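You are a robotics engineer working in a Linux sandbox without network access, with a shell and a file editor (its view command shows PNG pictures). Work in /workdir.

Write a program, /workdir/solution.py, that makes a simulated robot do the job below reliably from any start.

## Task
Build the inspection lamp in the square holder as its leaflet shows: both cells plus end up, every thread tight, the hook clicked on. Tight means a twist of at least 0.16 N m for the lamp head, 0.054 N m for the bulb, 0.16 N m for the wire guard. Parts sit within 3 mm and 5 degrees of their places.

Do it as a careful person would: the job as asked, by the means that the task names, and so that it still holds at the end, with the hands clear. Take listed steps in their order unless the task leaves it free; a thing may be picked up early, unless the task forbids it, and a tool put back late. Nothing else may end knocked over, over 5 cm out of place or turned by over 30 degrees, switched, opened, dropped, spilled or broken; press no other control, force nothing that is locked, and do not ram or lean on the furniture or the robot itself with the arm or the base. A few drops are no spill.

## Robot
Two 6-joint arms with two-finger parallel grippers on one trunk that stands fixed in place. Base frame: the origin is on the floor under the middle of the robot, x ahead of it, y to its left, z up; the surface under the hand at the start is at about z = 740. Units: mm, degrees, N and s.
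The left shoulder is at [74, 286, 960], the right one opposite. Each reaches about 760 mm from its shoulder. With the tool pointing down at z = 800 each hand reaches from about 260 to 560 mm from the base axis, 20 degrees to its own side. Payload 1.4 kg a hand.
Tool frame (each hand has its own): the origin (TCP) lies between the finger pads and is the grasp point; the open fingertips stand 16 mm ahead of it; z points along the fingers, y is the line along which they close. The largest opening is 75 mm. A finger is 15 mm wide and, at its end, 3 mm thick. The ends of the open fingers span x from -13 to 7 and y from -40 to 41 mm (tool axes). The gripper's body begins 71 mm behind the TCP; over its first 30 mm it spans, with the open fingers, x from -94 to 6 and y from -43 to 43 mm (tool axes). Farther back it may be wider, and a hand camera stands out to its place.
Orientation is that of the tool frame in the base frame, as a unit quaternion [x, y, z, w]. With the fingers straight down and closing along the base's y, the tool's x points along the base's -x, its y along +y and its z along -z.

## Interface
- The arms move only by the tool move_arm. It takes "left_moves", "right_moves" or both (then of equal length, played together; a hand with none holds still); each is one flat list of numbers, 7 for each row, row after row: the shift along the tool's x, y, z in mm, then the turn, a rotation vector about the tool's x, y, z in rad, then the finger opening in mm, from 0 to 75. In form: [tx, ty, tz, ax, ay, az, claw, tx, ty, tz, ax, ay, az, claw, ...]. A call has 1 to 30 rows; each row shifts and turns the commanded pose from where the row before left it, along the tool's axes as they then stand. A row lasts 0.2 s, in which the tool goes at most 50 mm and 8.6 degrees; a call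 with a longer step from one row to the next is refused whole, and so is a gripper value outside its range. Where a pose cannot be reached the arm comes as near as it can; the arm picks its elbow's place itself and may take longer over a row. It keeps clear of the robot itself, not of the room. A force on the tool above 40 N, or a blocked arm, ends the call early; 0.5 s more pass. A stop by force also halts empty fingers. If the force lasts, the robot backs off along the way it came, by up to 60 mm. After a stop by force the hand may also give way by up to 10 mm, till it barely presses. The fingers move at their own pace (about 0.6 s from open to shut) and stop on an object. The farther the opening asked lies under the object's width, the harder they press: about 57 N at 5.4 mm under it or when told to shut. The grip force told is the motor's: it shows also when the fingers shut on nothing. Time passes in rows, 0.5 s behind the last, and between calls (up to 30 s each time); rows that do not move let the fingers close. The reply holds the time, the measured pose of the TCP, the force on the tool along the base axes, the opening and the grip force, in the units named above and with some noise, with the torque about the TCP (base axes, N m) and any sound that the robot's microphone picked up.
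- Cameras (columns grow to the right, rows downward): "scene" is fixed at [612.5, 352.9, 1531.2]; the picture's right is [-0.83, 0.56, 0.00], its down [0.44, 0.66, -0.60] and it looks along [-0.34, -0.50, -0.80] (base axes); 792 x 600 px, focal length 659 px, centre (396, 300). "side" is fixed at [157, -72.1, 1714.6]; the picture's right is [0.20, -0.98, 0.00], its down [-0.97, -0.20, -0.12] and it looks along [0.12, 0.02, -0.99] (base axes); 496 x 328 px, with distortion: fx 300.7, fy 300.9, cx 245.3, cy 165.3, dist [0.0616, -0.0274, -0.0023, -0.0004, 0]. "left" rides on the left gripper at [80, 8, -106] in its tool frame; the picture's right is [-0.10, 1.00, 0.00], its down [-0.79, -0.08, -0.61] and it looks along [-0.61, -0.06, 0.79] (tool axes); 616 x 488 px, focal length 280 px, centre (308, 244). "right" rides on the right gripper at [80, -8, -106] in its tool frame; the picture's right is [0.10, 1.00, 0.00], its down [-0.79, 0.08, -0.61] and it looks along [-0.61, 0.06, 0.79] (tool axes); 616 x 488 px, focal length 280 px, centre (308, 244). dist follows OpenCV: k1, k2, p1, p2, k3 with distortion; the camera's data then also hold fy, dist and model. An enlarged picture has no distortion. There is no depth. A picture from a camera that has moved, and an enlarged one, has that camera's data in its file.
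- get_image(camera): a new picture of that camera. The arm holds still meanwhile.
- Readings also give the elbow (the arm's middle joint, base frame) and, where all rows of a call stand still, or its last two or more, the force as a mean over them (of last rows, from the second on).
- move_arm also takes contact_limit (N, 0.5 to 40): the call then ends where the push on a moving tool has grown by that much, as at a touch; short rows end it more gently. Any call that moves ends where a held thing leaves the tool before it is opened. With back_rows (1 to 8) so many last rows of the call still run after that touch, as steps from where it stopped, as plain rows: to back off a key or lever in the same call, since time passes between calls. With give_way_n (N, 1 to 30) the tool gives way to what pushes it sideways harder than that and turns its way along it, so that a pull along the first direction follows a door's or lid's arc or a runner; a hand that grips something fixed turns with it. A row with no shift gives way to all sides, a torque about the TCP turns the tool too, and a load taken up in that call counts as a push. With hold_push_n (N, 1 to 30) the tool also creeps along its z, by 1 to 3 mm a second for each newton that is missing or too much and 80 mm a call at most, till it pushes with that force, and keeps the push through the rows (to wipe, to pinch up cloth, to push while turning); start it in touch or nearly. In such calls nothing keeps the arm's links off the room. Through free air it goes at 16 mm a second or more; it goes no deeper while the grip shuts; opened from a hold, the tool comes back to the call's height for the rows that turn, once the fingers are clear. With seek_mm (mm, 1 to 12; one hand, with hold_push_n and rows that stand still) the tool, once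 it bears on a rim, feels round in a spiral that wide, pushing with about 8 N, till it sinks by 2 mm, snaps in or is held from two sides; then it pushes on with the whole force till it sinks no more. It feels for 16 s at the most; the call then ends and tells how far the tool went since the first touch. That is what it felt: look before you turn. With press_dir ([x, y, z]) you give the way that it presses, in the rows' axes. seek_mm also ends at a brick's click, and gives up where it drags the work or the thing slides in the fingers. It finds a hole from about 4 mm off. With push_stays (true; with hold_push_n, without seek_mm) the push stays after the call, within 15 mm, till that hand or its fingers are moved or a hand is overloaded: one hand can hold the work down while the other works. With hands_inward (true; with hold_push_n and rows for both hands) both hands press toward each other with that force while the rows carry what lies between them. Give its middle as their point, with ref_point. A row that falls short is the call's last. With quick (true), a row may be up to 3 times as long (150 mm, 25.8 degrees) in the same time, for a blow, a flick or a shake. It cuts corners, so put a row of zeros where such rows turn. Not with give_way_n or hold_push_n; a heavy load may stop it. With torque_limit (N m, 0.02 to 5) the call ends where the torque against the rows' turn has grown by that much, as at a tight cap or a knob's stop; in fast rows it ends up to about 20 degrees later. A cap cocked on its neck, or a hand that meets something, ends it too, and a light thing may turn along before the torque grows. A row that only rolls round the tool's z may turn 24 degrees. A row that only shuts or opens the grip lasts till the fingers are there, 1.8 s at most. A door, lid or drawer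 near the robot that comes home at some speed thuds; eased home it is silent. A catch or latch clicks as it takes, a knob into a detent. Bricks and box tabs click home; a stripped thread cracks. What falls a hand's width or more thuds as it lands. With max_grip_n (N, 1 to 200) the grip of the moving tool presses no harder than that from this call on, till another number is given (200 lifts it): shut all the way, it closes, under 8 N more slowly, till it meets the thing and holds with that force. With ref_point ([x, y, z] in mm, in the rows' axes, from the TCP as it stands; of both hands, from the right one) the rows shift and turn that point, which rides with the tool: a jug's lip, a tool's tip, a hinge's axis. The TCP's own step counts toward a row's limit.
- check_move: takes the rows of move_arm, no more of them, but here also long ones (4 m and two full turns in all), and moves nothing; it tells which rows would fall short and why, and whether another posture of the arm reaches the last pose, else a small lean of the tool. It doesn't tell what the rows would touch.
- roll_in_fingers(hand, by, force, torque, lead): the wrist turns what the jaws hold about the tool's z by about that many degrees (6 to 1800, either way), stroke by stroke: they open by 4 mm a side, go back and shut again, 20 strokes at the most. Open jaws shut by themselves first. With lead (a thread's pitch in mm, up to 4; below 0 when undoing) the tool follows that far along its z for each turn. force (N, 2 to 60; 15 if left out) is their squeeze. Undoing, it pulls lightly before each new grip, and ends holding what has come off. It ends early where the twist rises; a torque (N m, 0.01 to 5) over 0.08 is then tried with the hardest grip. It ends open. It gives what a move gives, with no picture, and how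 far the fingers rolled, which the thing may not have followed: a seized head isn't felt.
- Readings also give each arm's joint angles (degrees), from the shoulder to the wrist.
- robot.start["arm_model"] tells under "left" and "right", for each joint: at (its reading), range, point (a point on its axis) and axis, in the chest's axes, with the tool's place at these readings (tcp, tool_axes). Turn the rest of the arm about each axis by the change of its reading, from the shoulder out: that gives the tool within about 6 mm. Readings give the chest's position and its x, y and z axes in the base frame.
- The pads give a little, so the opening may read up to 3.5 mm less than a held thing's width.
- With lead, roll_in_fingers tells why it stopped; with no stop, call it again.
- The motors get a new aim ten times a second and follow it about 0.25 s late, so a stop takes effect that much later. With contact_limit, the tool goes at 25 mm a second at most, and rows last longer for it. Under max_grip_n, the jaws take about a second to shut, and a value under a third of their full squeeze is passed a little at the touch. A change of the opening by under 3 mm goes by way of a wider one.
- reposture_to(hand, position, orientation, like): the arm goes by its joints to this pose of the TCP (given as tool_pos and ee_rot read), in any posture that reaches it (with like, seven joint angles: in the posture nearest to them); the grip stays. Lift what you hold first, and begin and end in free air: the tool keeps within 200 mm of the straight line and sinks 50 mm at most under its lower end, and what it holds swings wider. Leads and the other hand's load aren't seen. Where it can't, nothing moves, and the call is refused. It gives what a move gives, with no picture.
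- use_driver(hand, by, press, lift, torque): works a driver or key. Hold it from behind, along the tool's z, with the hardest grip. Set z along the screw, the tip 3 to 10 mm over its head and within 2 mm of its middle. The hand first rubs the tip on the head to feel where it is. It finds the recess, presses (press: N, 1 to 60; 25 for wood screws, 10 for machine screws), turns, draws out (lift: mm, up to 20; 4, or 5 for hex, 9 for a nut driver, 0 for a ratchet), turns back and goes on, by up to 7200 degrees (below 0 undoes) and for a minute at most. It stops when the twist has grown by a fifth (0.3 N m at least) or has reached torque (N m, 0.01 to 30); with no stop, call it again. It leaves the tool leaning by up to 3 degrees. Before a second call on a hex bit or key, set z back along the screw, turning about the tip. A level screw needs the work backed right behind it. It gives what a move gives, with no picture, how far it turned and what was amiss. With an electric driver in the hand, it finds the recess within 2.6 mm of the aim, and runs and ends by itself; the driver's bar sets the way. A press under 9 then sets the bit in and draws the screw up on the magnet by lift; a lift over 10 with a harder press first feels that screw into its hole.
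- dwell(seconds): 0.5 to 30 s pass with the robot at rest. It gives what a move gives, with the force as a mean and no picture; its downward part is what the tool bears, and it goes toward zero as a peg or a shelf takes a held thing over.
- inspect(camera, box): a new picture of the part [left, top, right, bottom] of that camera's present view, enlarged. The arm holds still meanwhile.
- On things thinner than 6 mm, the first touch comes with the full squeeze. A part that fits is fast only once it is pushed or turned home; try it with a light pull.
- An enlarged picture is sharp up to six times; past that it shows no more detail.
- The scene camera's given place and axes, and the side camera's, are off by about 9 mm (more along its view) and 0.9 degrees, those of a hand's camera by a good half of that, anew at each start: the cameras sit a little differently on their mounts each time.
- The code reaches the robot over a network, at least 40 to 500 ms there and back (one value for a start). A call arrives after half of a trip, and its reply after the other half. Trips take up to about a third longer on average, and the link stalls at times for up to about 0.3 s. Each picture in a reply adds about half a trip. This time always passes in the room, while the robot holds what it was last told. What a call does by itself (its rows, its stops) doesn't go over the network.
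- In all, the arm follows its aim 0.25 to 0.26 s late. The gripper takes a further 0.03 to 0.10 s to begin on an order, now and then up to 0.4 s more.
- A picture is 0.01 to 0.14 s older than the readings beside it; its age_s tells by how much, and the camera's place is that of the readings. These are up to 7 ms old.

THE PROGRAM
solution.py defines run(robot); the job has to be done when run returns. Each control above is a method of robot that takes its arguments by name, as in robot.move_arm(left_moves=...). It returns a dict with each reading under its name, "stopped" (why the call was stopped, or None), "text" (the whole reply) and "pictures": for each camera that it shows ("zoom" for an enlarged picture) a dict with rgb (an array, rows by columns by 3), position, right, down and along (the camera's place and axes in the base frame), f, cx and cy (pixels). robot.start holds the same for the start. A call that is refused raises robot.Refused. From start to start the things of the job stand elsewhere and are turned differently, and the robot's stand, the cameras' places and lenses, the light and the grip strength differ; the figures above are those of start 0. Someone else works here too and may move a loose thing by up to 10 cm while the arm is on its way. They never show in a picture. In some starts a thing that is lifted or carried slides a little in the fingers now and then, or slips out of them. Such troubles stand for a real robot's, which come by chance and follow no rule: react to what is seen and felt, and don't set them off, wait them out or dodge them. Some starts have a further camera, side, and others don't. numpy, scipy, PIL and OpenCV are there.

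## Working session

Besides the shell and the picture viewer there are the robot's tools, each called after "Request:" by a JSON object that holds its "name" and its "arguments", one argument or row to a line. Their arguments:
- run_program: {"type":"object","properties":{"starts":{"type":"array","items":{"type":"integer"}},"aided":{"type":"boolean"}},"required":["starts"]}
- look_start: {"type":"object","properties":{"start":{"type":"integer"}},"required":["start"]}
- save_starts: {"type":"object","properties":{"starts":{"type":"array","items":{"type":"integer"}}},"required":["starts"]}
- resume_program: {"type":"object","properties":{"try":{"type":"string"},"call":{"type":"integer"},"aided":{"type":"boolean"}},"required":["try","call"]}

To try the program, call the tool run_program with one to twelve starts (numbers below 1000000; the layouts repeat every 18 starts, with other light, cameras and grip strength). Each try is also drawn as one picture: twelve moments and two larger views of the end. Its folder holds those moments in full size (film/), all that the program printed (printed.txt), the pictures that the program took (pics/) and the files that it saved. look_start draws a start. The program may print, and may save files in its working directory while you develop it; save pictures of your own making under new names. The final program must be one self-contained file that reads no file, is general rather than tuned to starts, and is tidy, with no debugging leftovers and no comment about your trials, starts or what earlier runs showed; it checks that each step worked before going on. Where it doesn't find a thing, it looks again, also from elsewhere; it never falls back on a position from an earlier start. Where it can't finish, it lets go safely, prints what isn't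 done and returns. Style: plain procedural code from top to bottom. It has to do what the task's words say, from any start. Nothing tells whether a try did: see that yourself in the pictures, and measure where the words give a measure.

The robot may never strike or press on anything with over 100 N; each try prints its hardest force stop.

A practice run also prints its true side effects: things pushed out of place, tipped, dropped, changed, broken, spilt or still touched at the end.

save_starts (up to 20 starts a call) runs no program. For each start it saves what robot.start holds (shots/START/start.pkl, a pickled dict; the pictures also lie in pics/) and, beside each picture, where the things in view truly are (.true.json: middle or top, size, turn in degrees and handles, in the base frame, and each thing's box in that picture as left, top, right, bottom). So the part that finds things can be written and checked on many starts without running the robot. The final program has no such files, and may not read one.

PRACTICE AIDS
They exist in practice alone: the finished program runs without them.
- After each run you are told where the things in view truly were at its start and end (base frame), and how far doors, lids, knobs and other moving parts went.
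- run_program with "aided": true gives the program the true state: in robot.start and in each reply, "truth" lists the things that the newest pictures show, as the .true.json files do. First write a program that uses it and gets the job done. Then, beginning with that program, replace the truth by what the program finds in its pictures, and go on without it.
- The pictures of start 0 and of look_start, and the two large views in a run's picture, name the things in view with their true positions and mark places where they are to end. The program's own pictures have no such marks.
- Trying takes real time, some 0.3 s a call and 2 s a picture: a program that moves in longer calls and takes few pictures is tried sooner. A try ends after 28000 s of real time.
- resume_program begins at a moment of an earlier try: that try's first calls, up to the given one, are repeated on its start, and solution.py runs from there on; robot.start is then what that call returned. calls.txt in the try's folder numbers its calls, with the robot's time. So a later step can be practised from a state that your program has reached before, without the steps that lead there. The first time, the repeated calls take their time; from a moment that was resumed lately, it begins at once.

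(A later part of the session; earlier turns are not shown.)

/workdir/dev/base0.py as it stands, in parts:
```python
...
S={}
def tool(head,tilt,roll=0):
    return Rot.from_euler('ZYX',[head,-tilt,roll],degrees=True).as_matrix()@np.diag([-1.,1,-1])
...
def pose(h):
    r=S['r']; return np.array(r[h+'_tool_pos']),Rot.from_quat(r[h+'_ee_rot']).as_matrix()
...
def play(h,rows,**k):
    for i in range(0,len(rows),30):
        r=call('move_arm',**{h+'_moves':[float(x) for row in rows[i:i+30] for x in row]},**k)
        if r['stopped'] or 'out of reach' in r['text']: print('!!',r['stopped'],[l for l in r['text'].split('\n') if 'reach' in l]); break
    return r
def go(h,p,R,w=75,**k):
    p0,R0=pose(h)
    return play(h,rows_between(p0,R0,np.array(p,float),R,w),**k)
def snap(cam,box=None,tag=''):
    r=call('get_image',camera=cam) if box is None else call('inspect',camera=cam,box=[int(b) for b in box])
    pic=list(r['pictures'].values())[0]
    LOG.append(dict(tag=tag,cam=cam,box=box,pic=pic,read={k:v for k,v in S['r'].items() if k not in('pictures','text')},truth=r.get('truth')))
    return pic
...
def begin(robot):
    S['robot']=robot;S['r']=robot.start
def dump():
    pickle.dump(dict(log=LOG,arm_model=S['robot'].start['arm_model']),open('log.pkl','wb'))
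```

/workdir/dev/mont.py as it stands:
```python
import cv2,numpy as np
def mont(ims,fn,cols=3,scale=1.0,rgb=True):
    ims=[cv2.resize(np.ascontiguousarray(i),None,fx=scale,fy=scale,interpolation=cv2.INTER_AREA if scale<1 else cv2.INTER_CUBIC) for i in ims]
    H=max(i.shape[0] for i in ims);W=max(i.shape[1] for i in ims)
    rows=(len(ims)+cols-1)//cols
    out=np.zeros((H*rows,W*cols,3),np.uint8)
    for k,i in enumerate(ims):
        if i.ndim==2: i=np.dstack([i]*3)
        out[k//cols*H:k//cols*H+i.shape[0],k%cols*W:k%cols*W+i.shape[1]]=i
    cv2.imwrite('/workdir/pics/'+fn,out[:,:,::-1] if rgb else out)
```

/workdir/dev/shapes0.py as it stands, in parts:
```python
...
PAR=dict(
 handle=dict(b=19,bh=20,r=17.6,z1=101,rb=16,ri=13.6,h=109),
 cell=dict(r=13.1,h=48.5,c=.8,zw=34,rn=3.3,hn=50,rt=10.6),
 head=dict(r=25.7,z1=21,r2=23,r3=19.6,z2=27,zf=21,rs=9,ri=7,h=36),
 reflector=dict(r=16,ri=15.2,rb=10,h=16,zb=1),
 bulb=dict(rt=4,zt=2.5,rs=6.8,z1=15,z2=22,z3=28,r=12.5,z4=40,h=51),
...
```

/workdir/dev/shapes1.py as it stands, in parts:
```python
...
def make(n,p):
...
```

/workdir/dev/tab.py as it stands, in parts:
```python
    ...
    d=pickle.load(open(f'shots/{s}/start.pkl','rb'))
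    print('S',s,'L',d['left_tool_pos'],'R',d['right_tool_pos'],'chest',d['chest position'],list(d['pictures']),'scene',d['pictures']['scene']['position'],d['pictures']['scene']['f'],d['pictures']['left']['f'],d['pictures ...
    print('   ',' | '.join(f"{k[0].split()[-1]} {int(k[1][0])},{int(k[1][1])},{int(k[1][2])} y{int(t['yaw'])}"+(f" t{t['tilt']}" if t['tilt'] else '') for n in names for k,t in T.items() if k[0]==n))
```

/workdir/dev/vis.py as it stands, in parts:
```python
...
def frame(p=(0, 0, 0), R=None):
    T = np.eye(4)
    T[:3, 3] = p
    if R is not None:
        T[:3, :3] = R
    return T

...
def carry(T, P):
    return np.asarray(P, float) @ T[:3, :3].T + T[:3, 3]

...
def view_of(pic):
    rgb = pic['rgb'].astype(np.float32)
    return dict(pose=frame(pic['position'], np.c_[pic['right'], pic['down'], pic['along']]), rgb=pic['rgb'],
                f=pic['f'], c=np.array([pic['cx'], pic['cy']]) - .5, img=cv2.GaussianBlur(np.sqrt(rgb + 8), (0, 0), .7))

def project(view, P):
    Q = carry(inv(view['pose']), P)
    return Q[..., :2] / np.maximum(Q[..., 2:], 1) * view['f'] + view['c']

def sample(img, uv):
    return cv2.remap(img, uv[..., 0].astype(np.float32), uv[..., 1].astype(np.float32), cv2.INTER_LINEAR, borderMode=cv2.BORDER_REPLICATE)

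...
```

Request:
{"name": "run_program", "arguments": {
  "starts": [8,5,17],
  "aided": true
}}

```text
start 8: the program ran to its end; ended at 56 s after 42 calls; force stops 0; side effects: none; picture: runs/006_start8/film.png
truly, at the start (base frame, mm): lamp handle middle [608.0, 22.0, 794.0], turned 121.0 degrees; dry cell middle [576.0, 301.0, 765.0], turned 142.0 degrees; dry cell middle [392.0, 151.0, 765.0], turned -137.0 degrees; reflector middle [388.0, 251.0, 748.0], turned 9.0 degrees; lamp globe middle [551.0, -67.0, 774.0], turned 129.0 degrees; lamp head middle [614.0, 115.0, 758.0], turned 149.0 degrees; bulb middle [515.0, 100.0, 770.0], turned 75.0 degrees; wire guard middle [465.0, -70.0, 783.0], turned 72.0 degrees; swivel hook middle [390.0, -105.0, 767.0], turned 133.0 degrees; red scrap tray middle [415.0, 450.0, 752.0], turned -87.0 degrees; yellow patch lead middle [445.0, -357.0, 743.0]; yellow banana plug middle [591.0, -279.0, 747.0], turned 90.0 degrees
truly, at the end (base frame, mm): lamp handle middle [608.0, 22.0, 794.0], turned 121.0 degrees; dry cell middle [576.0, 301.0, 765.0], turned 142.0 degrees; dry cell middle [392.0, 151.0, 765.0], turned -137.0 degrees; reflector middle [388.0, 251.0, 748.0], turned 9.0 degrees; lamp globe middle [551.0, -67.0, 774.0], turned 129.0 degrees; lamp head middle [614.0, 115.0, 758.0], turned 149.0 degrees; bulb middle [515.0, 100.0, 770.0], turned 75.0 degrees; wire guard middle [465.0, -70.0, 783.0], turned 72.0 degrees; swivel hook middle [390.0, -105.0, 767.0], turned 133.0 degrees; red scrap tray middle [415.0, 450.0, 752.0], turned -87.0 degrees; black thumb nut middle [515.0, 569.0, 876.0], turned -90.0 degrees; yellow banana plug middle [591.0, -279.0, 747.0], turned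 90.0 degrees; yellow patch lead middle [445.0, -357.0, 743.0]; gearbox cover middle [515.0, 630.0, 858.0], turned -90.0 degrees; stripped gear middle [565.0, 465.0, 754.0], turned -90.0 degrees; yellow banana plug middle [591.0, -435.0, 747.0], turned 90.0 degrees

start 5: the program ran to its end; ended at 74 s after 42 calls; force stops 0; side effects: none; picture: runs/006_start5/film.png
truly, at the start (base frame, mm): lamp handle middle [553.0, -60.0, 794.0], turned 105.0 degrees; dry cell middle [528.0, 260.0, 765.0], turned -35.0 degrees; dry cell middle [477.0, 81.0, 765.0], turned 101.0 degrees; reflector middle [457.0, 212.0, 748.0], turned 93.0 degrees; lamp globe middle [364.0, -57.0, 774.0], turned 55.0 degrees; lamp head middle [540.0, 11.0, 758.0], turned -91.0 degrees; bulb middle [297.0, -28.0, 765.0], turned -23.0 degrees; wire guard middle [552.0, -140.0, 783.0], turned -77.0 degrees; swivel hook middle [346.0, 38.0, 767.0], turned -167.0 degrees; red scrap tray middle [315.0, 350.0, 752.0], turned -87.0 degrees; stripped gear middle [465.0, 365.0, 754.0], turned -90.0 degrees; black thumb nut middle [415.0, 469.0, 876.0], turned -90.0 degrees; yellow banana plug middle [491.0, -379.0, 747.0], turned 90.0 degrees; yellow patch lead middle [345.0, -457.0, 743.0]; gearbox cover middle [415.0, 530.0, 858.0], turned -90.0 degrees; lamp leaflet middle [722.0, 27.0, 873.0], turned -89.0 degrees
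truly, at the end (base frame, mm): lamp handle middle [553.0, -60.0, 794.0], turned 105.0 degrees; dry cell middle [528.0, 260.0, 765.0], turned -35.0 degrees; dry cell middle [477.0, 81.0, 765.0], turned 101.0 degrees; reflector middle [457.0, 212.0, 748.0], turned 93.0 degrees; lamp globe middle [364.0, -57.0, 774.0], turned 55.0 degrees; lamp head middle [540.0, 11.0, 758.0], turned -91.0 degrees; bulb middle [297.0, -28.0, 765.0], turned -23.0 degrees; wire guard middle [552.0, -140.0, 783.0], turned -77.0 degrees; swivel hook middle [346.0, 38.0, 767.0], turned -167.0 degrees; black thumb nut middle [415.0, 469.0, 876.0], turned -90.0 degrees; gearbox cover middle [415.0, 530.0, 858.0], turned -90.0 degrees; red scrap tray middle [315.0, 350.0, 752.0], turned -87.0 degrees; stripped gear middle [465.0, 365.0, 754.0], turned -90.0 degrees; lamp leaflet middle [722.0, 27.0, 873.0], turned -89.0 degrees; yellow banana plug middle [491.0, -379.0, 747.0], turned 90.0 degrees; yellow patch lead middle [345.0, -457.0, 743.0]

start 17: the program ran to its end; ended at 62 s after 42 calls; force stops 0; side effects: none; picture: runs/006_start17/film.png
truly, at the start (base frame, mm): lamp handle middle [484.0, -212.0, 794.0], turned -14.0 degrees; dry cell middle [531.0, 145.0, 765.0], turned -1.0 degrees; dry cell middle [448.0, 203.0, 765.0], turned -169.0 degrees; reflector middle [471.0, 75.0, 748.0], turned 72.0 degrees; lamp globe middle [516.0, -147.0, 774.0], turned -92.0 degrees; lamp head middle [334.0, 166.0, 758.0], turned -149.0 degrees; bulb middle [573.0, 36.0, 765.0], turned 72.0 degrees; wire guard middle [553.0, -66.0, 783.0], turned 167.0 degrees; swivel hook middle [399.0, -233.0, 767.0], turned 97.0 degrees; red scrap tray middle [365.0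, 300.0, 752.0], turned -87.0 degrees; yellow banana plug middle [541.0, -429.0, 747.0], turned 90.0 degrees; yellow patch lead middle [395.0, -507.0, 743.0]; lamp leaflet middle [736.0, -98.0, 873.0], turned -90.0 degrees; black thumb nut middle [465.0, 419.0, 876.0], turned -90.0 degrees; stripped gear middle [515.0, 315.0, 754.0], turned -90.0 degrees
truly, at the end (base frame, mm): lamp handle middle [484.0, -212.0, 794.0], turned -14.0 degrees; dry cell middle [531.0, 145.0, 765.0], turned -1.0 degrees; dry cell middle [448.0, 203.0, 765.0], turned -169.0 degrees; reflector middle [471.0, 75.0, 748.0], turned 72.0 degrees; lamp globe middle [516.0, -147.0, 774.0], turned -92.0 degrees; lamp head middle [334.0, 166.0, 758.0], turned -149.0 degrees; bulb middle [573.0, 36.0, 765.0], turned 72.0 degrees; wire guard middle [553.0, -66.0, 783.0], turned 167.0 degrees; swivel hook middle [399.0, -233.0, 767.0], turned 97.0 degrees; black thumb nut middle [465.0, 419.0, 876.0], turned -90.0 degrees; gearbox cover middle [465.0, 480.0, 858.0], turned -90.0 degrees; red scrap tray middle [365.0, 300.0, 752.0], turned -87.0 degrees; stripped gear middle [515.0, 315.0, 754.0], turned -90.0 degrees; lamp leaflet middle [736.0, -98.0, 873.0], turned -90.0 degrees; yellow banana plug middle [541.0, -429.0, 747.0], turned 90.0 degrees
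```

```bash
cd /workdir/dev; cat > t6.py <<'E'
from shapes1 import *
from mont import mont
import pickle,json
PAR.update(json.load(open('par.json')))
SH={n:make(n,p) for n,p in PAR.items()}
L=pickle.load(open('../runs/006_start8/log.pkl','rb'))['log']
ims=[]
for l in L:
    if l['tag'][0]=='g': ims.append(l['pic']['rgb'])
g=lambda im:(255*(im/255.)**.6).astype(np.uint8)
mont([g(ims[i]) for i in(0,2,3,4)],'a.png',2,1)
mont([g(l['pic']['rgb']) for l in L[:4] if 'full' not in l['tag']],'b.png',3,1)
E
python3 t6.py
```

```text
(no output)
```

View /workdir/pics/a.png

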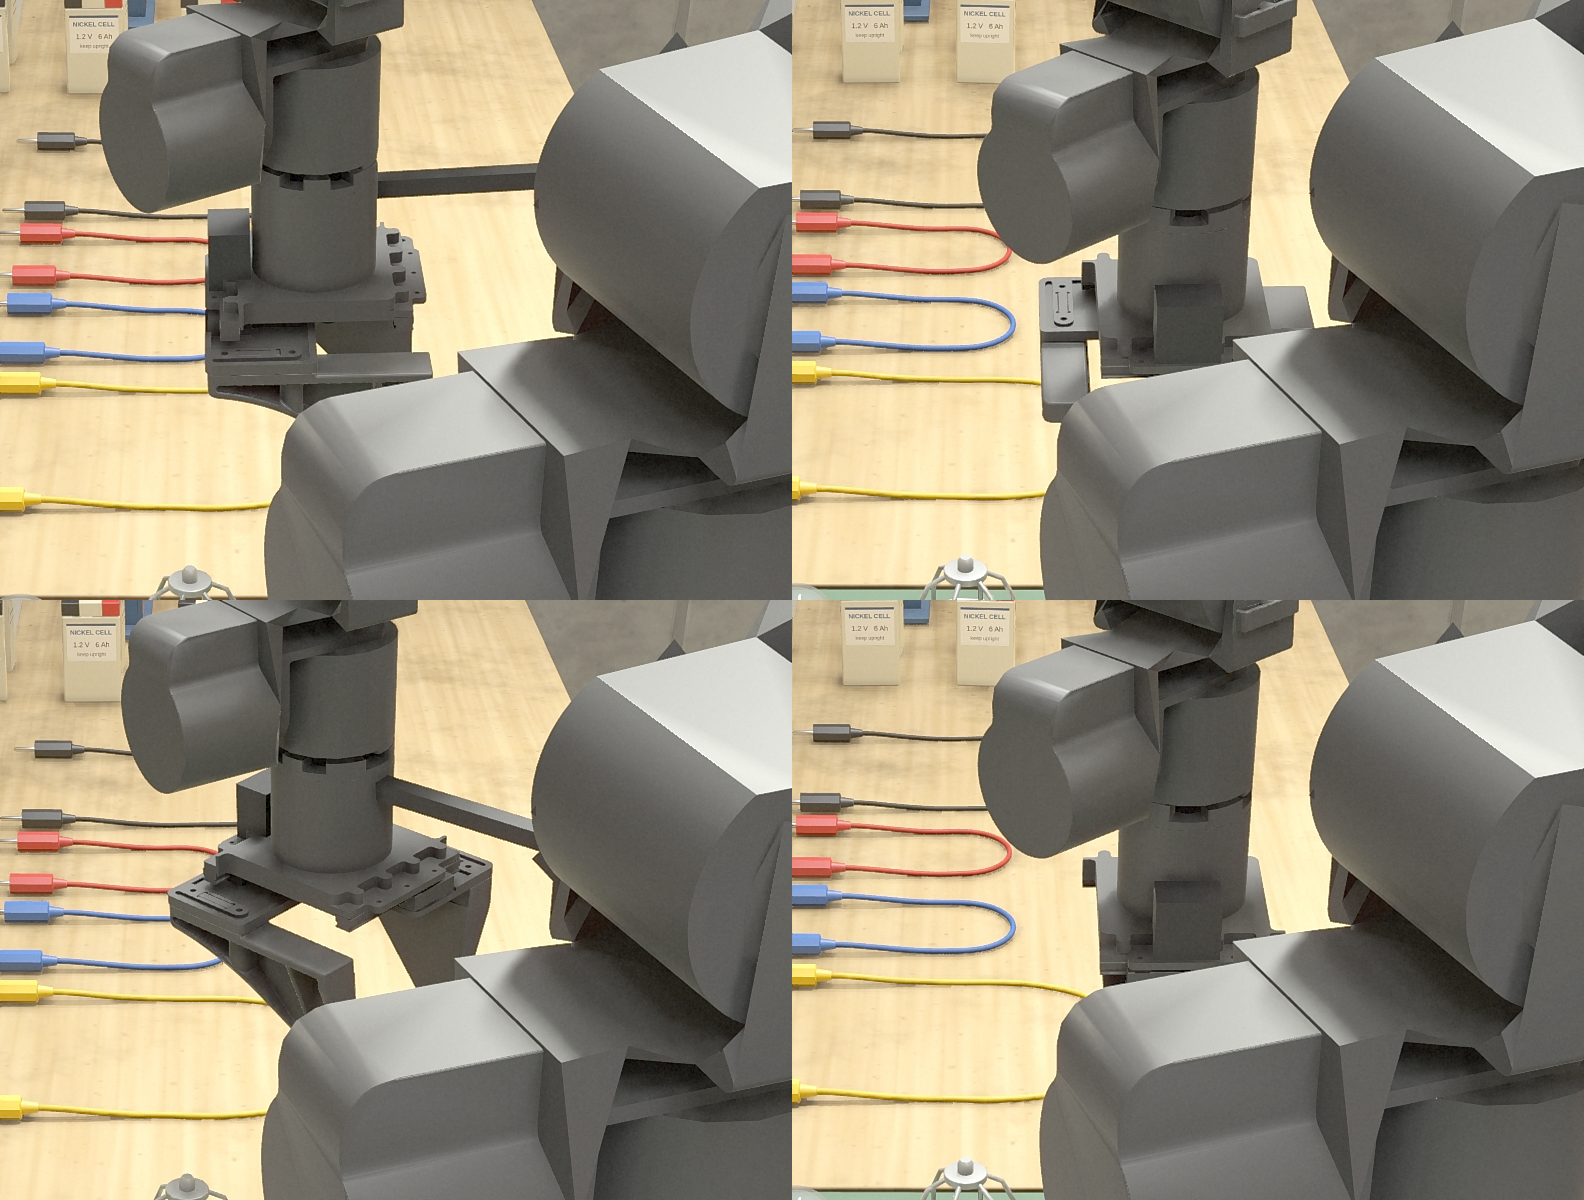

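View /workdir/pics/b.png

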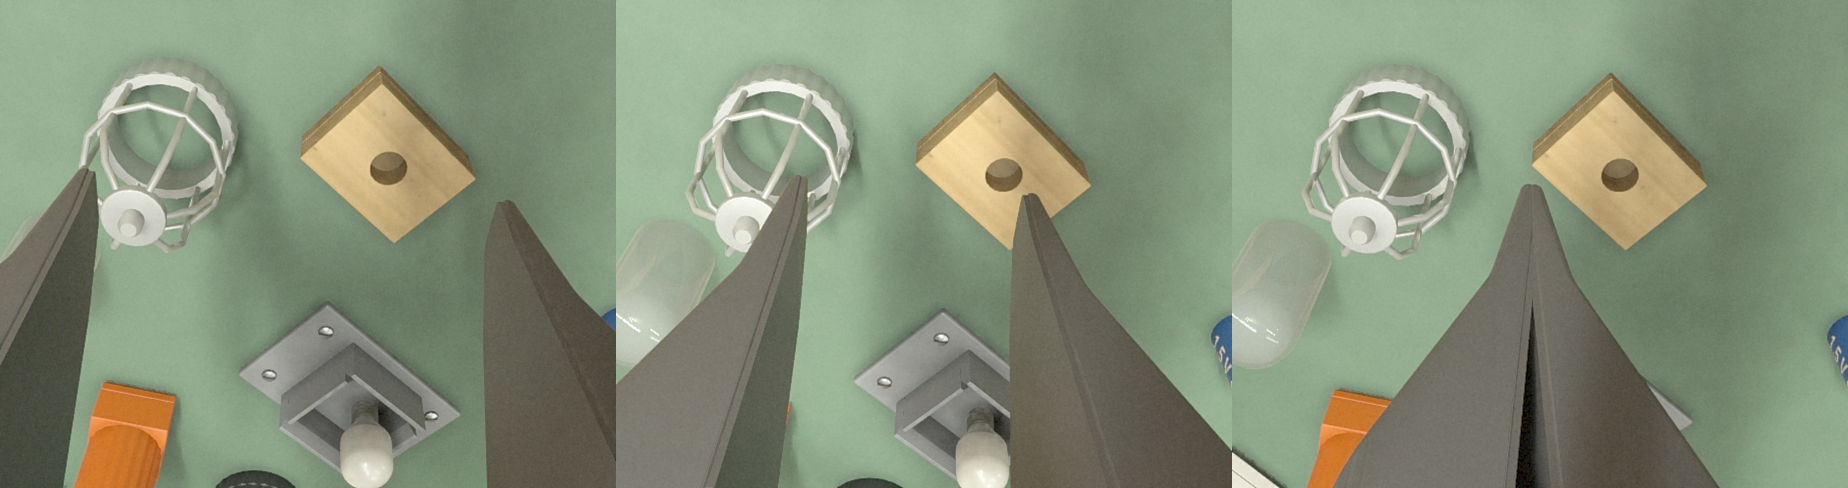

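```bash
cd /workdir/dev; cat > e4.py <<'E'
def run(robot):
    begin(robot)
    h='right'
    go('left',[300,400,960],tool(0,0))
    go(h,[390,-110,900],tool(0,0))
    go('left',[390,130,900],tool(-90,50))
    for head,tilt,w in((0,0,75),(0,0,0),(45,0,75),(90,0,75),(90,0,20),(-80,0,75),(-80,0,20)):
        go(h,[390,-110,900],tool(head,tilt),w);play(h,[[0]*6+[w]]*4)
        snap('left',tag=f'g {head} {w}')
        snap('left',[208,120,408,280],tag=f'z {head} {w}')
    dump()
E
cat base0.py e4.py > ../solution.py
```

```text
(no output)
```

Request:
{"name": "run_program", "arguments": {
  "starts": [15],
  "aided": true
}}

```text
start 15: the program ran to its end; ended at 31 s after 31 calls; force stops 0; side effects: none; picture: runs/007_start15/film.png
truly, at the start (base frame, mm): lamp handle middle [551.0, 5.0, 794.0], turned 76.0 degrees; dry cell middle [585.0, 99.0, 765.0], turned -141.0 degrees; dry cell middle [486.0, 78.0, 765.0], turned 158.0 degrees; reflector middle [380.0, -173.0, 748.0], turned -45.0 degrees; lamp globe middle [494.0, -212.0, 774.0], turned 38.0 degrees; lamp head middle [372.0, 173.0, 758.0], turned 0.0 degrees; bulb middle [365.0, -2.0, 765.0], turned -30.0 degrees; wire guard middle [583.0, -214.0, 783.0], turned -162.0 degrees; swivel hook middle [535.0, -115.0, 767.0], turned 99.0 degrees; black thumb nut middle [465.0, 469.0, 876.0], turned -90.0 degrees; gearbox cover middle [465.0, 530.0, 858.0], turned -90.0 degrees; red scrap tray middle [365.0, 350.0, 752.0], turned -87.0 degrees; yellow banana plug middle [541.0, -379.0, 747.0], turned 90.0 degrees; yellow patch lead middle [395.0, -457.0, 743.0]; stripped gear middle [515.0, 365.0, 754.0], turned -90.0 degrees; yellow banana plug middle [541.0, -535.0, 747.0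], turned 90.0 degrees
truly, at the end (base frame, mm): lamp handle middle [551.0, 5.0, 794.0], turned 76.0 degrees; dry cell middle [585.0, 99.0, 765.0], turned -141.0 degrees; dry cell middle [486.0, 78.0, 765.0], turned 158.0 degrees; reflector middle [380.0, -173.0, 748.0], turned -45.0 degrees; lamp globe middle [494.0, -212.0, 774.0], turned 38.0 degrees; lamp head middle [372.0, 173.0, 758.0], turned 0.0 degrees; bulb middle [365.0, -2.0, 765.0], turned -30.0 degrees; wire guard middle [583.0, -214.0, 783.0], turned -162.0 degrees; swivel hook middle [535.0, -115.0, 767.0], turned 99.0 degrees; red scrap tray middle [365.0, 350.0, 752.0], turned -87.0 degrees; stripped gear middle [515.0, 365.0, 754.0], turned -90.0 degrees; yellow banana plug middle [541.0, -379.0, 747.0], turned 90.0 degrees; black thumb nut middle [465.0, 469.0, 876.0], turned -90.0 degrees; yellow patch lead middle [395.0, -457.0, 743.0]; lamp leaflet middle [769.0, 8.0, 873.0], turned -89.0 degrees; gearbox cover middle [465.0, 530.0, 858.0], turned -90.0 degrees
```

```bash
cd /workdir/dev; cat > t6.py <<'E'
from shapes1 import *
from mont import mont
import pickle,json
L=pickle.load(open('../runs/007_start15/log.pkl','rb'))['log']
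g=lambda im:(255*(im/255.)**.6).astype(np.uint8)[::-1,::-1]
mont([g(L[i]['pic']['rgb']) for i in(0,1,6,7,10,11)],'a.png',3,1)
E
python3 t6.py
```

```text
(no output)
```

View /workdir/pics/a.png

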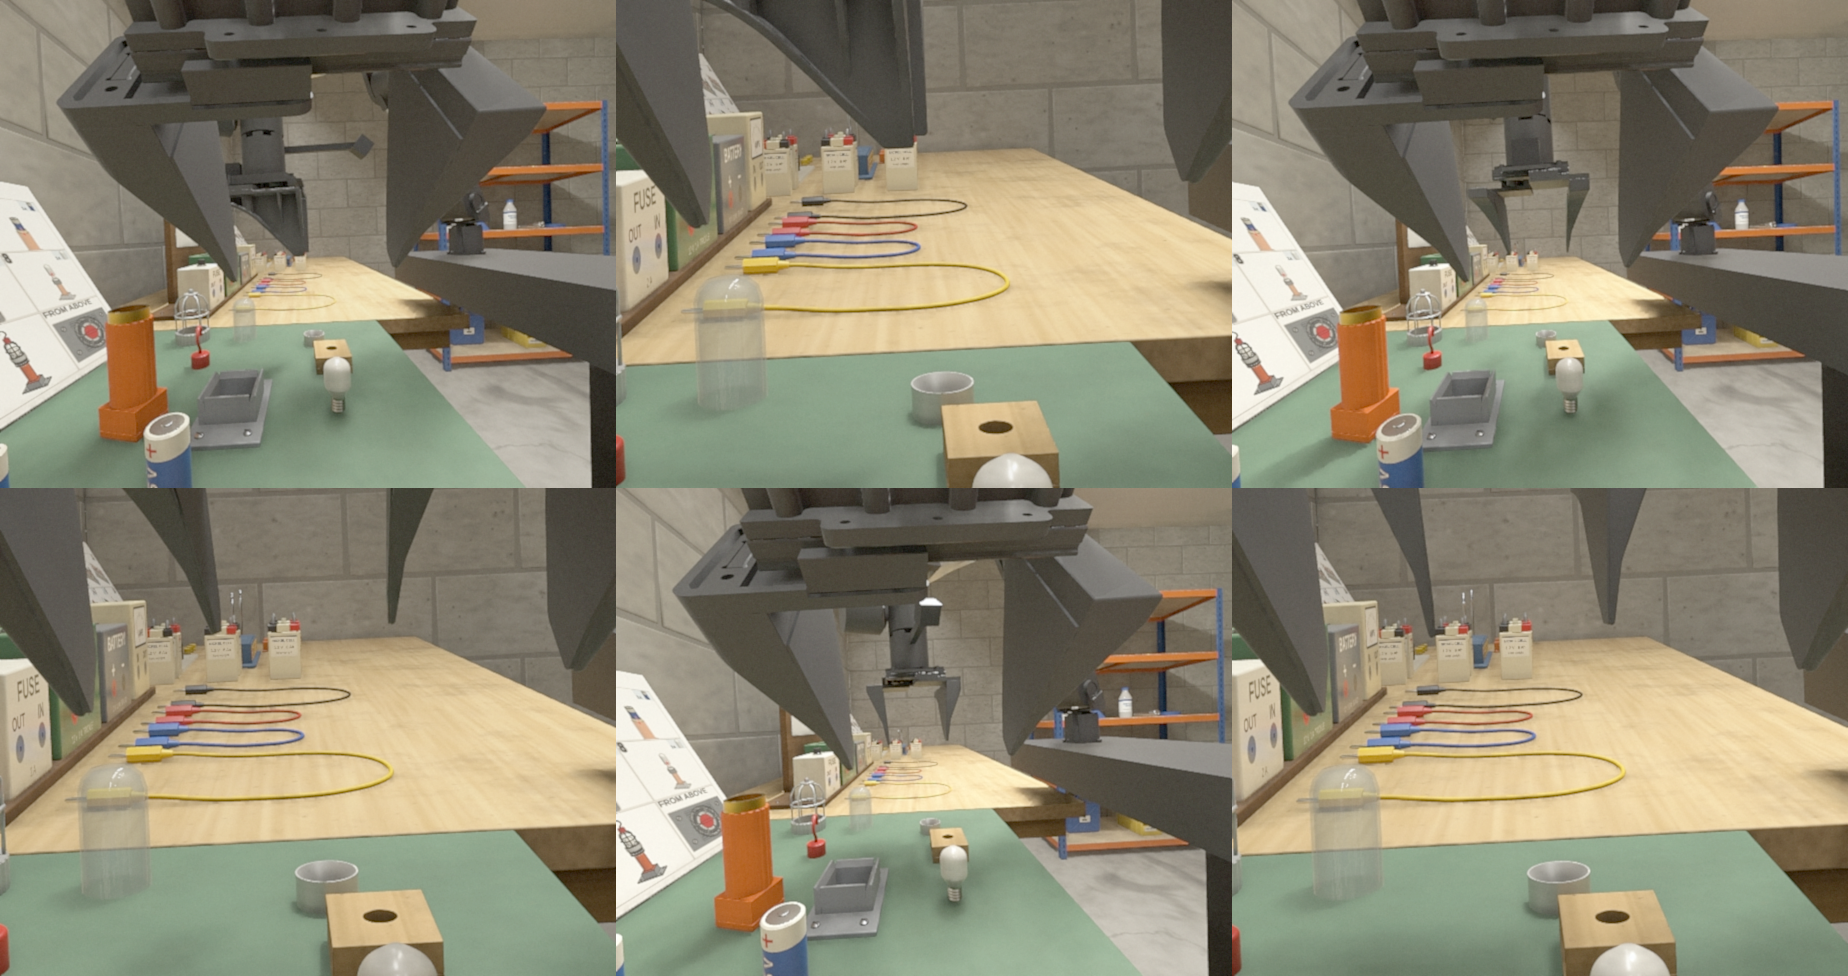

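```bash
cd /workdir/dev; cat > t6.py <<'E'
from shapes1 import *
from mont import mont
import pickle,json
L=pickle.load(open('../runs/007_start15/log.pkl','rb'))['log']
def rect(l,axis,off,rng,k):
    v=view_of(l['pic']);T=frame(l['read']['right_tool_pos'],Rot.from_quat(l['read']['right_ee_rot']).as_matrix())
    a0,a1,z0,z1=rng
    A,Z=np.meshgrid(np.arange(a0,a1,1/k),np.arange(z0,z1,1/k))
    P=np.stack([A,A*0+off,Z] if axis==0 else [A*0+off,A,Z],-1)
    im=sample((255*(v['rgb']/255.)**.5).astype(np.uint8),project(v,carry(T,P)))
    g=20 if k<5 else 10
    for a in range(-200,200,g):
        x=int((a-a0)*k);y=int((a-z0)*k)
        if 0<=x<im.shape[1]: im[::3,x]=(255,0,0);cv2.putText(im,str(a),(x,10),0,.35,(255,255,0))
        if 0<=y<im.shape[0]: im[y,::3]=(255,0,0);cv2.putText(im,str(a),(0,y),0,.35,(255,255,0))
    return im
mont([rect(L[2],0,0,(-120,120,-200,40),2.5),rect(L[3],0,0,(-60,40,-65,35),6),rect(L[6],1,-44,(-120,120,-200,40),2.5),rect(L[10],1,0,(-120,120,-200,40),2.5),rect(L[13],1,0,(-50,50,-65,35),6),rect(L[9],1,0,(-50,50,-65,35),6)],'a.png',3,1)
E
python3 t6.py
```

```text
(no output)
```

View /workdir/pics/a.png

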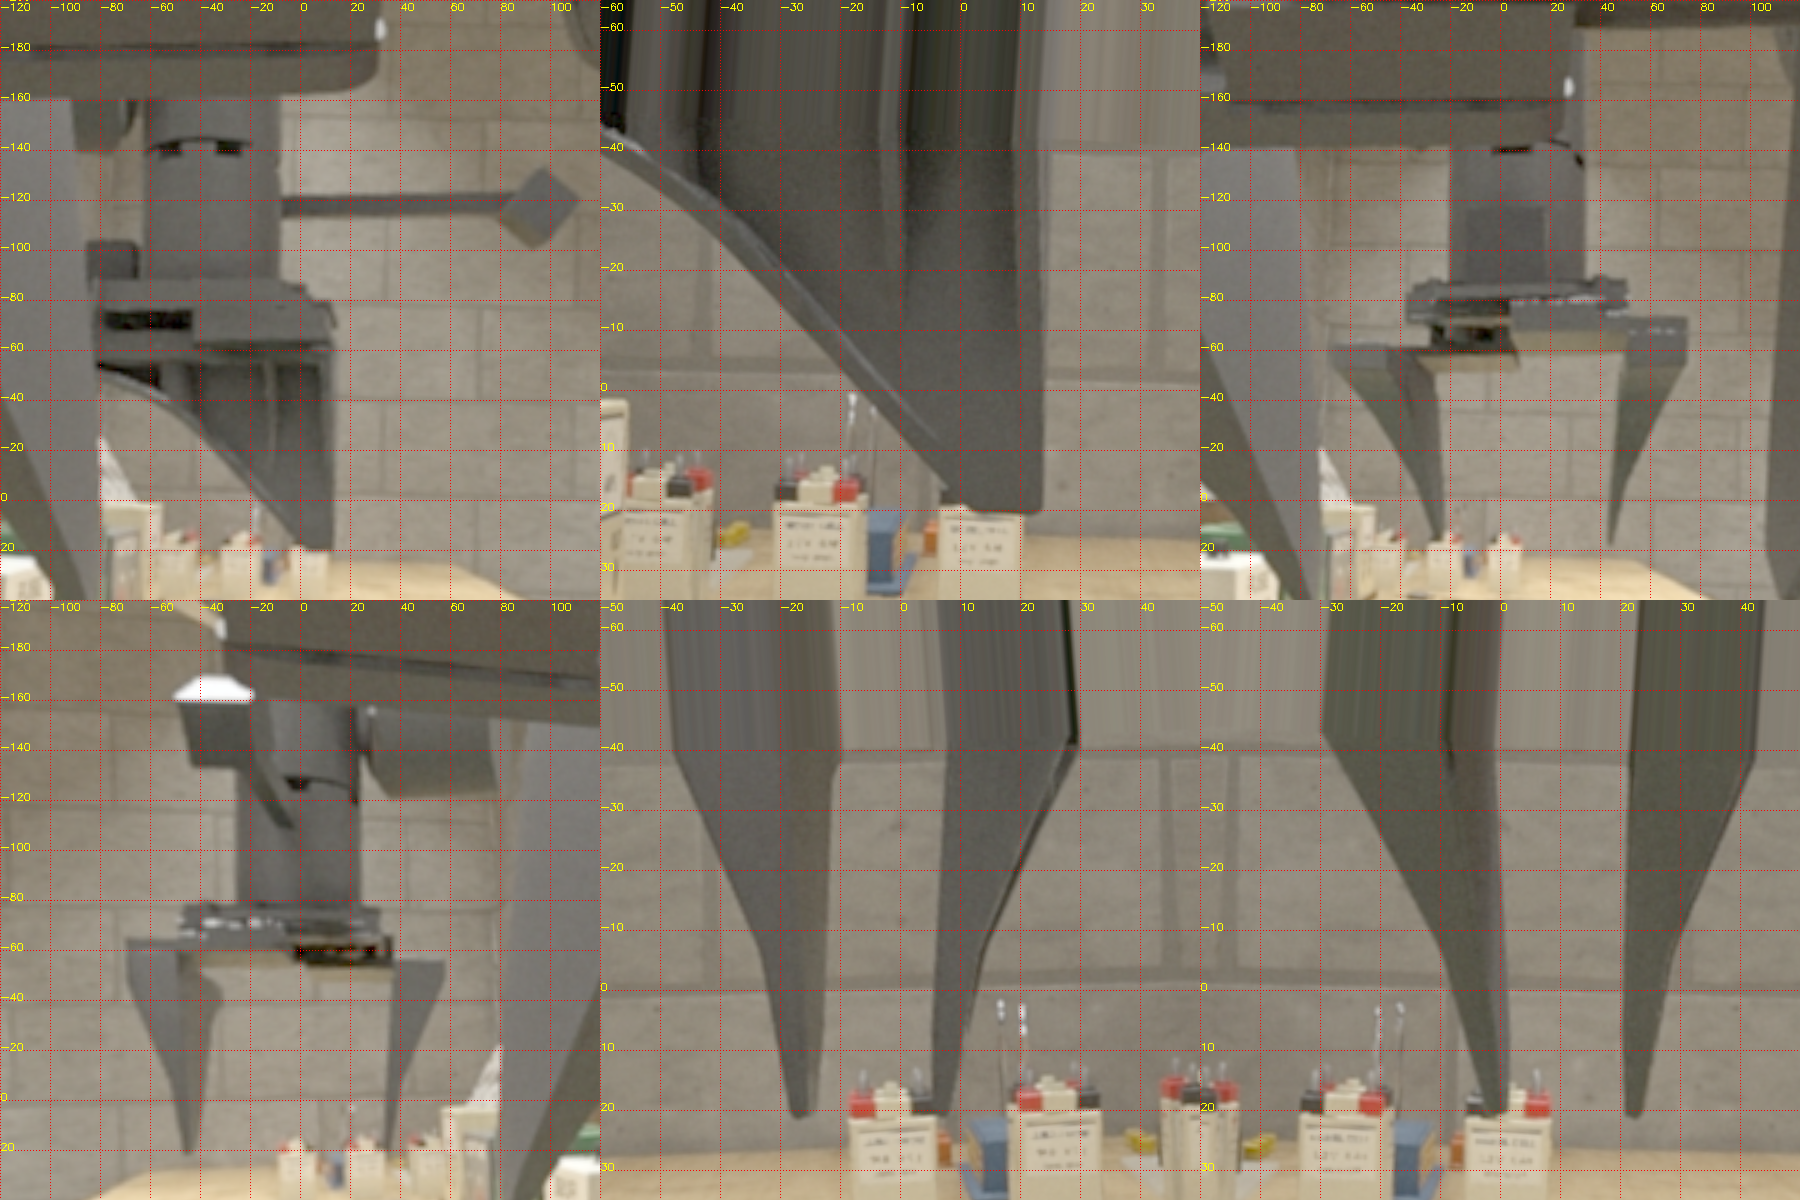

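```bash
cd /workdir/dev; cat > e5.py <<'E'
J=[0,1,3,4,5,6]
def frame(p=(0,0,0),R=np.eye(3)):
    T=np.eye(4);T[:3,3]=p;T[:3,:3]=R;return T
def chain(m,q):
    T=frame([0,0,960]);tw=[]
    for i,x in zip(J,q):
        a=np.array(m['axis'][i],float);a/=np.linalg.norm(a);p=np.array(m['point'][i],float)
        tw.append((T[:3,:3]@p+T[:3,3],T[:3,:3]@a))
        R=Rot.from_rotvec(a*np.radians(x-m['at'][i])).as_matrix();T=T@frame(p-R@p,R)
    T=T@frame(m['tcp'],Rot.from_matrix(np.array(m['tool_axes']).T).as_matrix())
    return T,np.array([np.r_[np.cross(a,T[:3,3]-p)*np.pi/180,a] for p,a in tw]).T
def run(robot):
    begin(robot);h='right';m=robot.start['arm_model'][h]
    go('left',[300,400,960],tool(0,0))
    go(h,[430,-80,900],tool(30,30),40)
    q=np.array(S['r'][h+'_joint angles'])[J];T,Jac=chain(m,q);p0,R0=pose(h)
    def meas():
        p,R=pose(h);return np.r_[p-p0,Rot.from_matrix(R@R0.T).as_rotvec(degrees=True)]
    cur=np.zeros(6)
    def path(pts,**k):
        nonlocal cur
        rows=[]
        for x in pts:
            d=x-cur;Rc=Rot.from_rotvec(cur[3:],degrees=True).as_matrix()@R0;Rn=Rot.from_rotvec(x[3:],degrees=True).as_matrix()@R0
            rows.append(list(Rc.T@d[:3])+list(Rot.from_matrix(Rc.T@Rn).as_rotvec())+[40]);cur=x.copy()
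        return play(h,rows,**k)
    Ji=np.linalg.inv(Jac);print(q)
    Z=[]
    for rep in range(2):
      for s in(1,-1):
        d=np.array([1,1,-1,1,1,1])*s
        path([Jac@(d*1.5)]*2+[Jac@(d*1.5*f) for f in(.7,.4,.2,0,0)]);Z.append(Ji@meas());print('dead',s,Z[-1],S['r'][h+'_contact_force']);snap(h,[228,60,388,187],tag=f'dead{s}')
    dz=np.abs(Z[0]-Z[1]+Z[2]-Z[3])/4;print('dz',dz)
    rng=np.random.default_rng(0)
    for A,n,hold in((0,1,1),(1.5,8,1),(2.5,10,1),(2.5,20,1),(4,14,1),(2,8,2)):
        E=[]
        for k in range(6):
            x=np.r_[rng.uniform(-2,2,3),0,0,0]
            sg=np.array([1,1,-1,1,1,1])
            pts=[x+Jac@(sg*np.maximum(dz,.12)*A*(1-i/n)*(-1)**i) for i in range(n+1) for _ in range(hold)]
            path(pts);E.append(meas()-x)
            if A==2.5 and n==10: snap(h,[228,60,388,187],tag='dither')
        print('A',A,n,hold,'mean',np.mean(E,0),'sd',np.std(E,0))
    for A in(0,1,1.5,2.5):
        path([np.r_[0,0,12,0,0,0]]);path([np.r_[0,0,6,0,0,0]+Jac@(sg*np.maximum(dz,.12)*2.5*(1-i/10)*(-1)**i) for i in range(11)])
        print('desc',A,meas()-cur)
        for z in(3,0,-3,-6):
            c=cur.copy();x=np.r_[0,0,z,0,0,0]
            path([c+(x-c)*(i+1)/6+Jac@(sg*np.maximum(dz,.12)*A*(-1)**i*(i<5)) for i in range(6)]);print('   ',z,meas()-cur,S['r'][h+'_contact_force'])
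            if A in(0,1.5): snap(h,[228,60,388,187],tag=f'desc{A}')
    dump()
E
cat base0.py e5.py > ../solution.py
```

```text
(no output)
```

Request:
{"name": "run_program", "arguments": {
  "starts": [15,3]
}}

```text
start 15: the program ran to its end; ended at 166 s after 84 calls; force stops 0; side effects: none; picture: runs/008_start15/film.png
truly, at the start (base frame, mm): lamp handle middle [551.0, 5.0, 794.0], turned 76.0 degrees; dry cell middle [585.0, 99.0, 765.0], turned -141.0 degrees; dry cell middle [486.0, 78.0, 765.0], turned 158.0 degrees; reflector middle [380.0, -173.0, 748.0], turned -45.0 degrees; lamp globe middle [494.0, -212.0, 774.0], turned 38.0 degrees; lamp head middle [372.0, 173.0, 758.0], turned 0.0 degrees; bulb middle [365.0, -2.0, 765.0], turned -30.0 degrees; wire guard middle [583.0, -214.0, 783.0], turned -162.0 degrees; swivel hook middle [535.0, -115.0, 767.0], turned 99.0 degrees; black thumb nut middle [465.0, 469.0, 876.0], turned -90.0 degrees; gearbox cover middle [465.0, 530.0, 858.0], turned -90.0 degrees; red scrap tray middle [365.0, 350.0, 752.0], turned -87.0 degrees; yellow banana plug middle [541.0, -379.0, 747.0], turned 90.0 degrees; yellow patch lead middle [395.0, -457.0, 743.0]; stripped gear middle [515.0, 365.0, 754.0], turned -90.0 degrees; yellow banana plug middle [541.0, -535.0, 747.0], turned 90.0 degrees
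truly, at the end (base frame, mm): lamp handle middle [551.0, 5.0, 794.0], turned 76.0 degrees; dry cell middle [585.0, 99.0, 765.0], turned -141.0 degrees; dry cell middle [486.0, 78.0, 765.0], turned 158.0 degrees; reflector middle [380.0, -173.0, 748.0], turned -45.0 degrees; lamp globe middle [494.0, -212.0, 774.0], turned 38.0 degrees; lamp head middle [372.0, 173.0, 758.0], turned 0.0 degrees; bulb middle [365.0, -2.0, 765.0], turned -30.0 degrees; wire guard middle [583.0, -214.0, 783.0], turned -162.0 degrees; swivel hook middle [535.0, -115.0, 767.0], turned 99.0 degrees; black thumb nut middle [465.0, 469.0, 876.0], turned -90.0 degrees; red scrap tray middle [365.0, 350.0, 752.0], turned -87.0 degrees; gearbox cover middle [465.0, 530.0, 858.0], turned -90.0 degrees; stripped gear middle [515.0, 365.0, 754.0], turned -90.0 degrees; lamp leaflet middle [769.0, 8.0, 873.0], turned -89.0 degrees; yellow patch lead middle [395.0, -457.0, 743.0]
[ 30.5  19.7 101.1  29.   90.3   1.1]
dead 1 [ 0.34  0.6   0.6  -0.2   0.17 -0.01] [0.2, 0.0, 0.5]
dead -1 [ 0.16 -0.51  1.61 -1.25 -0.18 -0.54] [-2.0, -2.1, -1.3]
dead 1 [ 0.34  0.26  1.   -0.63  0.09 -0.25] [0.8, 1.9, 0.9]
dead -1 [ 0.01 -0.41  1.3  -1.19 -0.31 -0.54] [-2.0, -1.3, 0.2]
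dz [0.13 0.44 0.33 0.4  0.19 0.2 ]
A 0 1 1 mean [-3.42 -0.03 -4.41 -0.07  0.12  0.59] sd [0.98 0.7  1.37 0.07 0.09 0.05]
A 1.5 8 1 mean [-3.85 -0.17 -5.16 -0.17  0.2   0.67] sd [0.54 0.38 0.73 0.06 0.08 0.07]
A 2.5 10 1 mean [-4.68 -0.22 -5.54 -0.31  0.11  0.59] sd [0.58 0.36 0.86 0.09 0.05 0.14]
A 2.5 20 1 mean [-5.18 -0.4  -5.9  -0.28  0.2   0.62] sd [0.37 0.45 0.54 0.06 0.1  0.1 ]
A 4 14 1 mean [-5.84 -0.93 -6.17 -0.31  0.27  0.68] sd [0.73 0.36 0.57 0.09 0.14 0.07]
A 2 8 2 mean [-6.52 -1.78 -7.29 -0.15  0.28  0.6 ] sd [0.14 0.67 0.69 0.05 0.09 0.11]
desc 0 [-6.1  -1.5  -7.9  -0.2   0.29  0.45]
    3 [-7.1  -1.7  -7.2  -0.23  0.4   0.46] [0.2, 0.3, 0.1]
    0 [-6.2  -2.2  -5.5  -0.03  0.19  0.39] [3.3, 1.6, 0.1]
    -3 [-7.1  -1.7  -4.9  -0.06  0.18  0.5 ] [-0.1, -0.4, 0.3]
    -6 [-7.1  -2.1  -4.1  -0.03  0.08  0.49] [0.2, -0.8, 0.0]
desc 1 [-8.   -2.4  -7.2  -0.22  0.25  0.59]
    3 [-7.4  -2.2  -6.   -0.09  0.17  0.61] [-0.1, 0.5, 0.5]
    0 [-8.4  -3.1  -6.8  -0.22  0.25  0.59] [0.8, 0.8, 0.6]
    -3 [-8.9  -2.4  -6.5  -0.09  0.17  0.61] [1.0, -0.9, 0.3]
    -6 [-7.4  -2.   -7.4  -0.09  0.17  0.61] [0.8, 0.8, 0.4]
desc 1.5 [-8.6  -2.5  -7.6  -0.38  0.32  0.67]
    3 [-7.4  -1.8  -6.   -0.24 -0.1   0.53] [1.3, 0.6, 0.6]
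    0 [-8.3  -2.4  -6.1  -0.08 -0.05  0.35] [0.3, 0.4, 1.6]
    -3 [-8.4  -2.4  -6.6  -0.19  0.15  0.58] [1.1, 1.0, 0.6]
    -6 [-8.6  -2.4  -7.6  -0.36  0.33  0.57] [-1.2, -0.6, -0.5]
desc 2.5 [-8.7  -3.2  -7.6  -0.36  0.33  0.57]
    3 [-8.9  -2.9  -9.7  -0.36  0.33  0.57] [2.8, 1.1, 1.2]
    0 [-9.2  -2.8  -7.8  -0.38  0.32  0.67] [1.1, -0.8, -1.3]
    -3 [-7.5  -0.9  -9.2  -0.38  0.32  0.67] [-2.6, -0.1, -0.1]
    -6 [-7.4  -1.8  -8.8  -0.36  0.36  0.54] [1.7, 0.7, 0.4]

start 3: the program ran to its end; ended at 169 s after 84 calls; force stops 0; side effects: none; picture: runs/008_start3/film.png
truly, at the start (base frame, mm): lamp handle middle [616.0, 17.0, 794.0], turned 124.0 degrees; dry cell middle [473.0, 178.0, 765.0], turned 125.0 degrees; dry cell middle [337.0, 282.0, 765.0], turned -18.0 degrees; reflector middle [624.0, -58.0, 748.0], turned -37.0 degrees; lamp globe middle [343.0, -129.0, 774.0], turned 108.0 degrees; lamp head middle [602.0, 229.0, 758.0], turned 12.0 degrees; bulb middle [560.0, 115.0, 765.0], turned -147.0 degrees; wire guard middle [463.0, -116.0, 783.0], turned -123.0 degrees; swivel hook middle [322.0, 167.0, 767.0], turned -174.0 degrees; yellow patch lead middle [395.0, -407.0, 743.0]; red scrap tray middle [365.0, 400.0, 752.0], turned -87.0 degrees; yellow banana plug middle [541.0, -485.0, 747.0], turned 90.0 degrees; black thumb nut middle [465.0, 519.0, 876.0], turned -90.0 degrees; yellow banana plug middle [541.0, -329.0, 747.0], turned 90.0 degrees; blue banana plug middle [541.0, -532.0, 747.0], turned 90.0 degrees; stripped gear middle [515.0, 415.0, 754.0], turned -90.0 degrees
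truly, at the end (base frame, mm): lamp handle middle [616.0, 17.0, 794.0], turned 124.0 degrees; dry cell middle [473.0, 178.0, 765.0], turned 125.0 degrees; dry cell middle [337.0, 282.0, 765.0], turned -18.0 degrees; reflector middle [624.0, -58.0, 748.0], turned -37.0 degrees; lamp globe middle [343.0, -129.0, 774.0], turned 108.0 degrees; lamp head middle [602.0, 229.0, 758.0], turned 12.0 degrees; bulb middle [560.0, 115.0, 765.0], turned -147.0 degrees; wire guard middle [463.0, -116.0, 783.0], turned -123.0 degrees; swivel hook middle [322.0, 167.0, 767.0], turned -174.0 degrees; black thumb nut middle [465.0, 519.0, 876.0], turned -90.0 degrees; red scrap tray middle [365.0, 400.0, 752.0], turned -87.0 degrees; gearbox cover middle [465.0, 580.0, 858.0], turned -90.0 degrees; stripped gear middle [515.0, 415.0, 754.0], turned -90.0 degrees; yellow banana plug middle [541.0, -329.0, 747.0], turned 90.0 degrees; lamp leaflet middle [771.0, 14.0, 873.0], turned -87.0 degrees; yellow patch lead middle [395.0, -407.0, 743.0]
[ 30.7  19.3 102.6  28.6  90.3   0.6]
dead 1 [ 0.39  0.82 -0.68 -0.18  0.41  0.17] [3.3, 0.5, 0.9]
dead -1 [-0.15  0.01 -0.03 -0.65 -0.32 -0.36] [-1.7, -0.4, -0.3]
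dead 1 [ 0.2   0.79 -0.75 -0.12  0.24  0.14] [1.5, 1.4, 0.7]
dead -1 [-0.2   0.01  0.11 -0.93 -0.39 -0.28] [-0.6, -1.0, -1.1]
dz [0.24 0.4  0.38 0.32 0.34 0.24]
A 0 1 1 mean [ 2.06  1.33 -0.71  0.33 -0.25  0.17] sd [1.03 0.62 1.61 0.11 0.15 0.07]
A 1.5 8 1 mean [ 2.16  2.   -0.78  0.18 -0.13  0.08] sd [0.39 0.35 0.56 0.07 0.1  0.09]
A 2.5 10 1 mean [ 2.35  1.76 -0.23  0.13 -0.29  0.01] sd [0.23 0.4  0.43 0.03 0.18 0.13]
A 2.5 20 1 mean [ 2.47  1.45  0.03  0.1  -0.32  0.04] sd [0.28 0.14 0.42 0.03 0.1  0.06]
A 4 14 1 mean [ 2.19  1.96  0.81  0.1  -0.22  0.09] sd [0.34 0.26 0.36 0.05 0.1  0.09]
A 2 8 2 mean [ 2.31  1.89  0.64  0.01 -0.31  0.1 ] sd [0.36 0.19 0.36 0.09 0.07 0.11]
desc 0 [ 2.4   2.2   0.4  -0.04 -0.39  0.08]
    3 [ 3.2   1.3   2.    0.04 -0.59 -0.04] [-0.7, 0.4, 2.3]
    0 [ 2.9   2.    4.    0.18 -0.56 -0.12] [0.3, 0.0, 1.1]
    -3 [ 3.6   2.3   5.3   0.21 -0.66 -0.12] [-0.4, 0.3, 1.3]
    -6 [ 2.9   3.4   5.5   0.29 -0.78  0.14] [0.4, -0.9, 1.0]
desc 1 [ 3.1   2.4   1.4  -0.04 -0.39  0.08]
    3 [ 4.2   2.7   4.2   0.04 -0.59 -0.04] [0.9, 0.4, 0.8]
    0 [ 3.6   2.1   3.4   0.04 -0.59 -0.04] [1.1, -0.4, 1.2]
    -3 [ 3.6   1.4   3.1  -0.03 -0.73 -0.07] [2.7, 1.3, -0.6]
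    -6 [ 3.1   2.8   3.1   0.13 -0.6   0.13] [1.0, 0.0, 1.6]
desc 1.5 [ 2.9   1.6   1.2   0.04 -0.59 -0.04]
    3 [ 3.1   1.9   2.3  -0.03 -0.73 -0.07] [0.5, 0.1, 0.3]
    0 [ 2.1   1.8   1.8  -0.26 -0.44  0.03] [-0.6, -0.9, -0.3]
    -3 [ 2.2   2.    1.9  -0.23 -0.55  0.02] [-0.2, -0.7, -0.2]
    -6 [ 3.    2.4   2.5  -0.06 -0.62 -0.07] [0.1, 0.0, -0.6]
desc 2.5 [ 2.9   2.2   0.8   0.02 -0.6   0.07]
    3 [ 2.6   1.7   1.7  -0.26 -0.44  0.03] [1.0, -0.5, -0.5]
    0 [ 3.4   1.4   1.   -0.06 -0.62 -0.07] [3.7, 2.1, 0.8]
    -3 [ 2.8   2.4   0.8  -0.15 -0.41  0.06] [-0.3, 1.3, 0.2]
    -6 [ 3.4   2.7   0.2  -0.31 -0.57 -0.11] [1.1, 1.3, 0.3]
```

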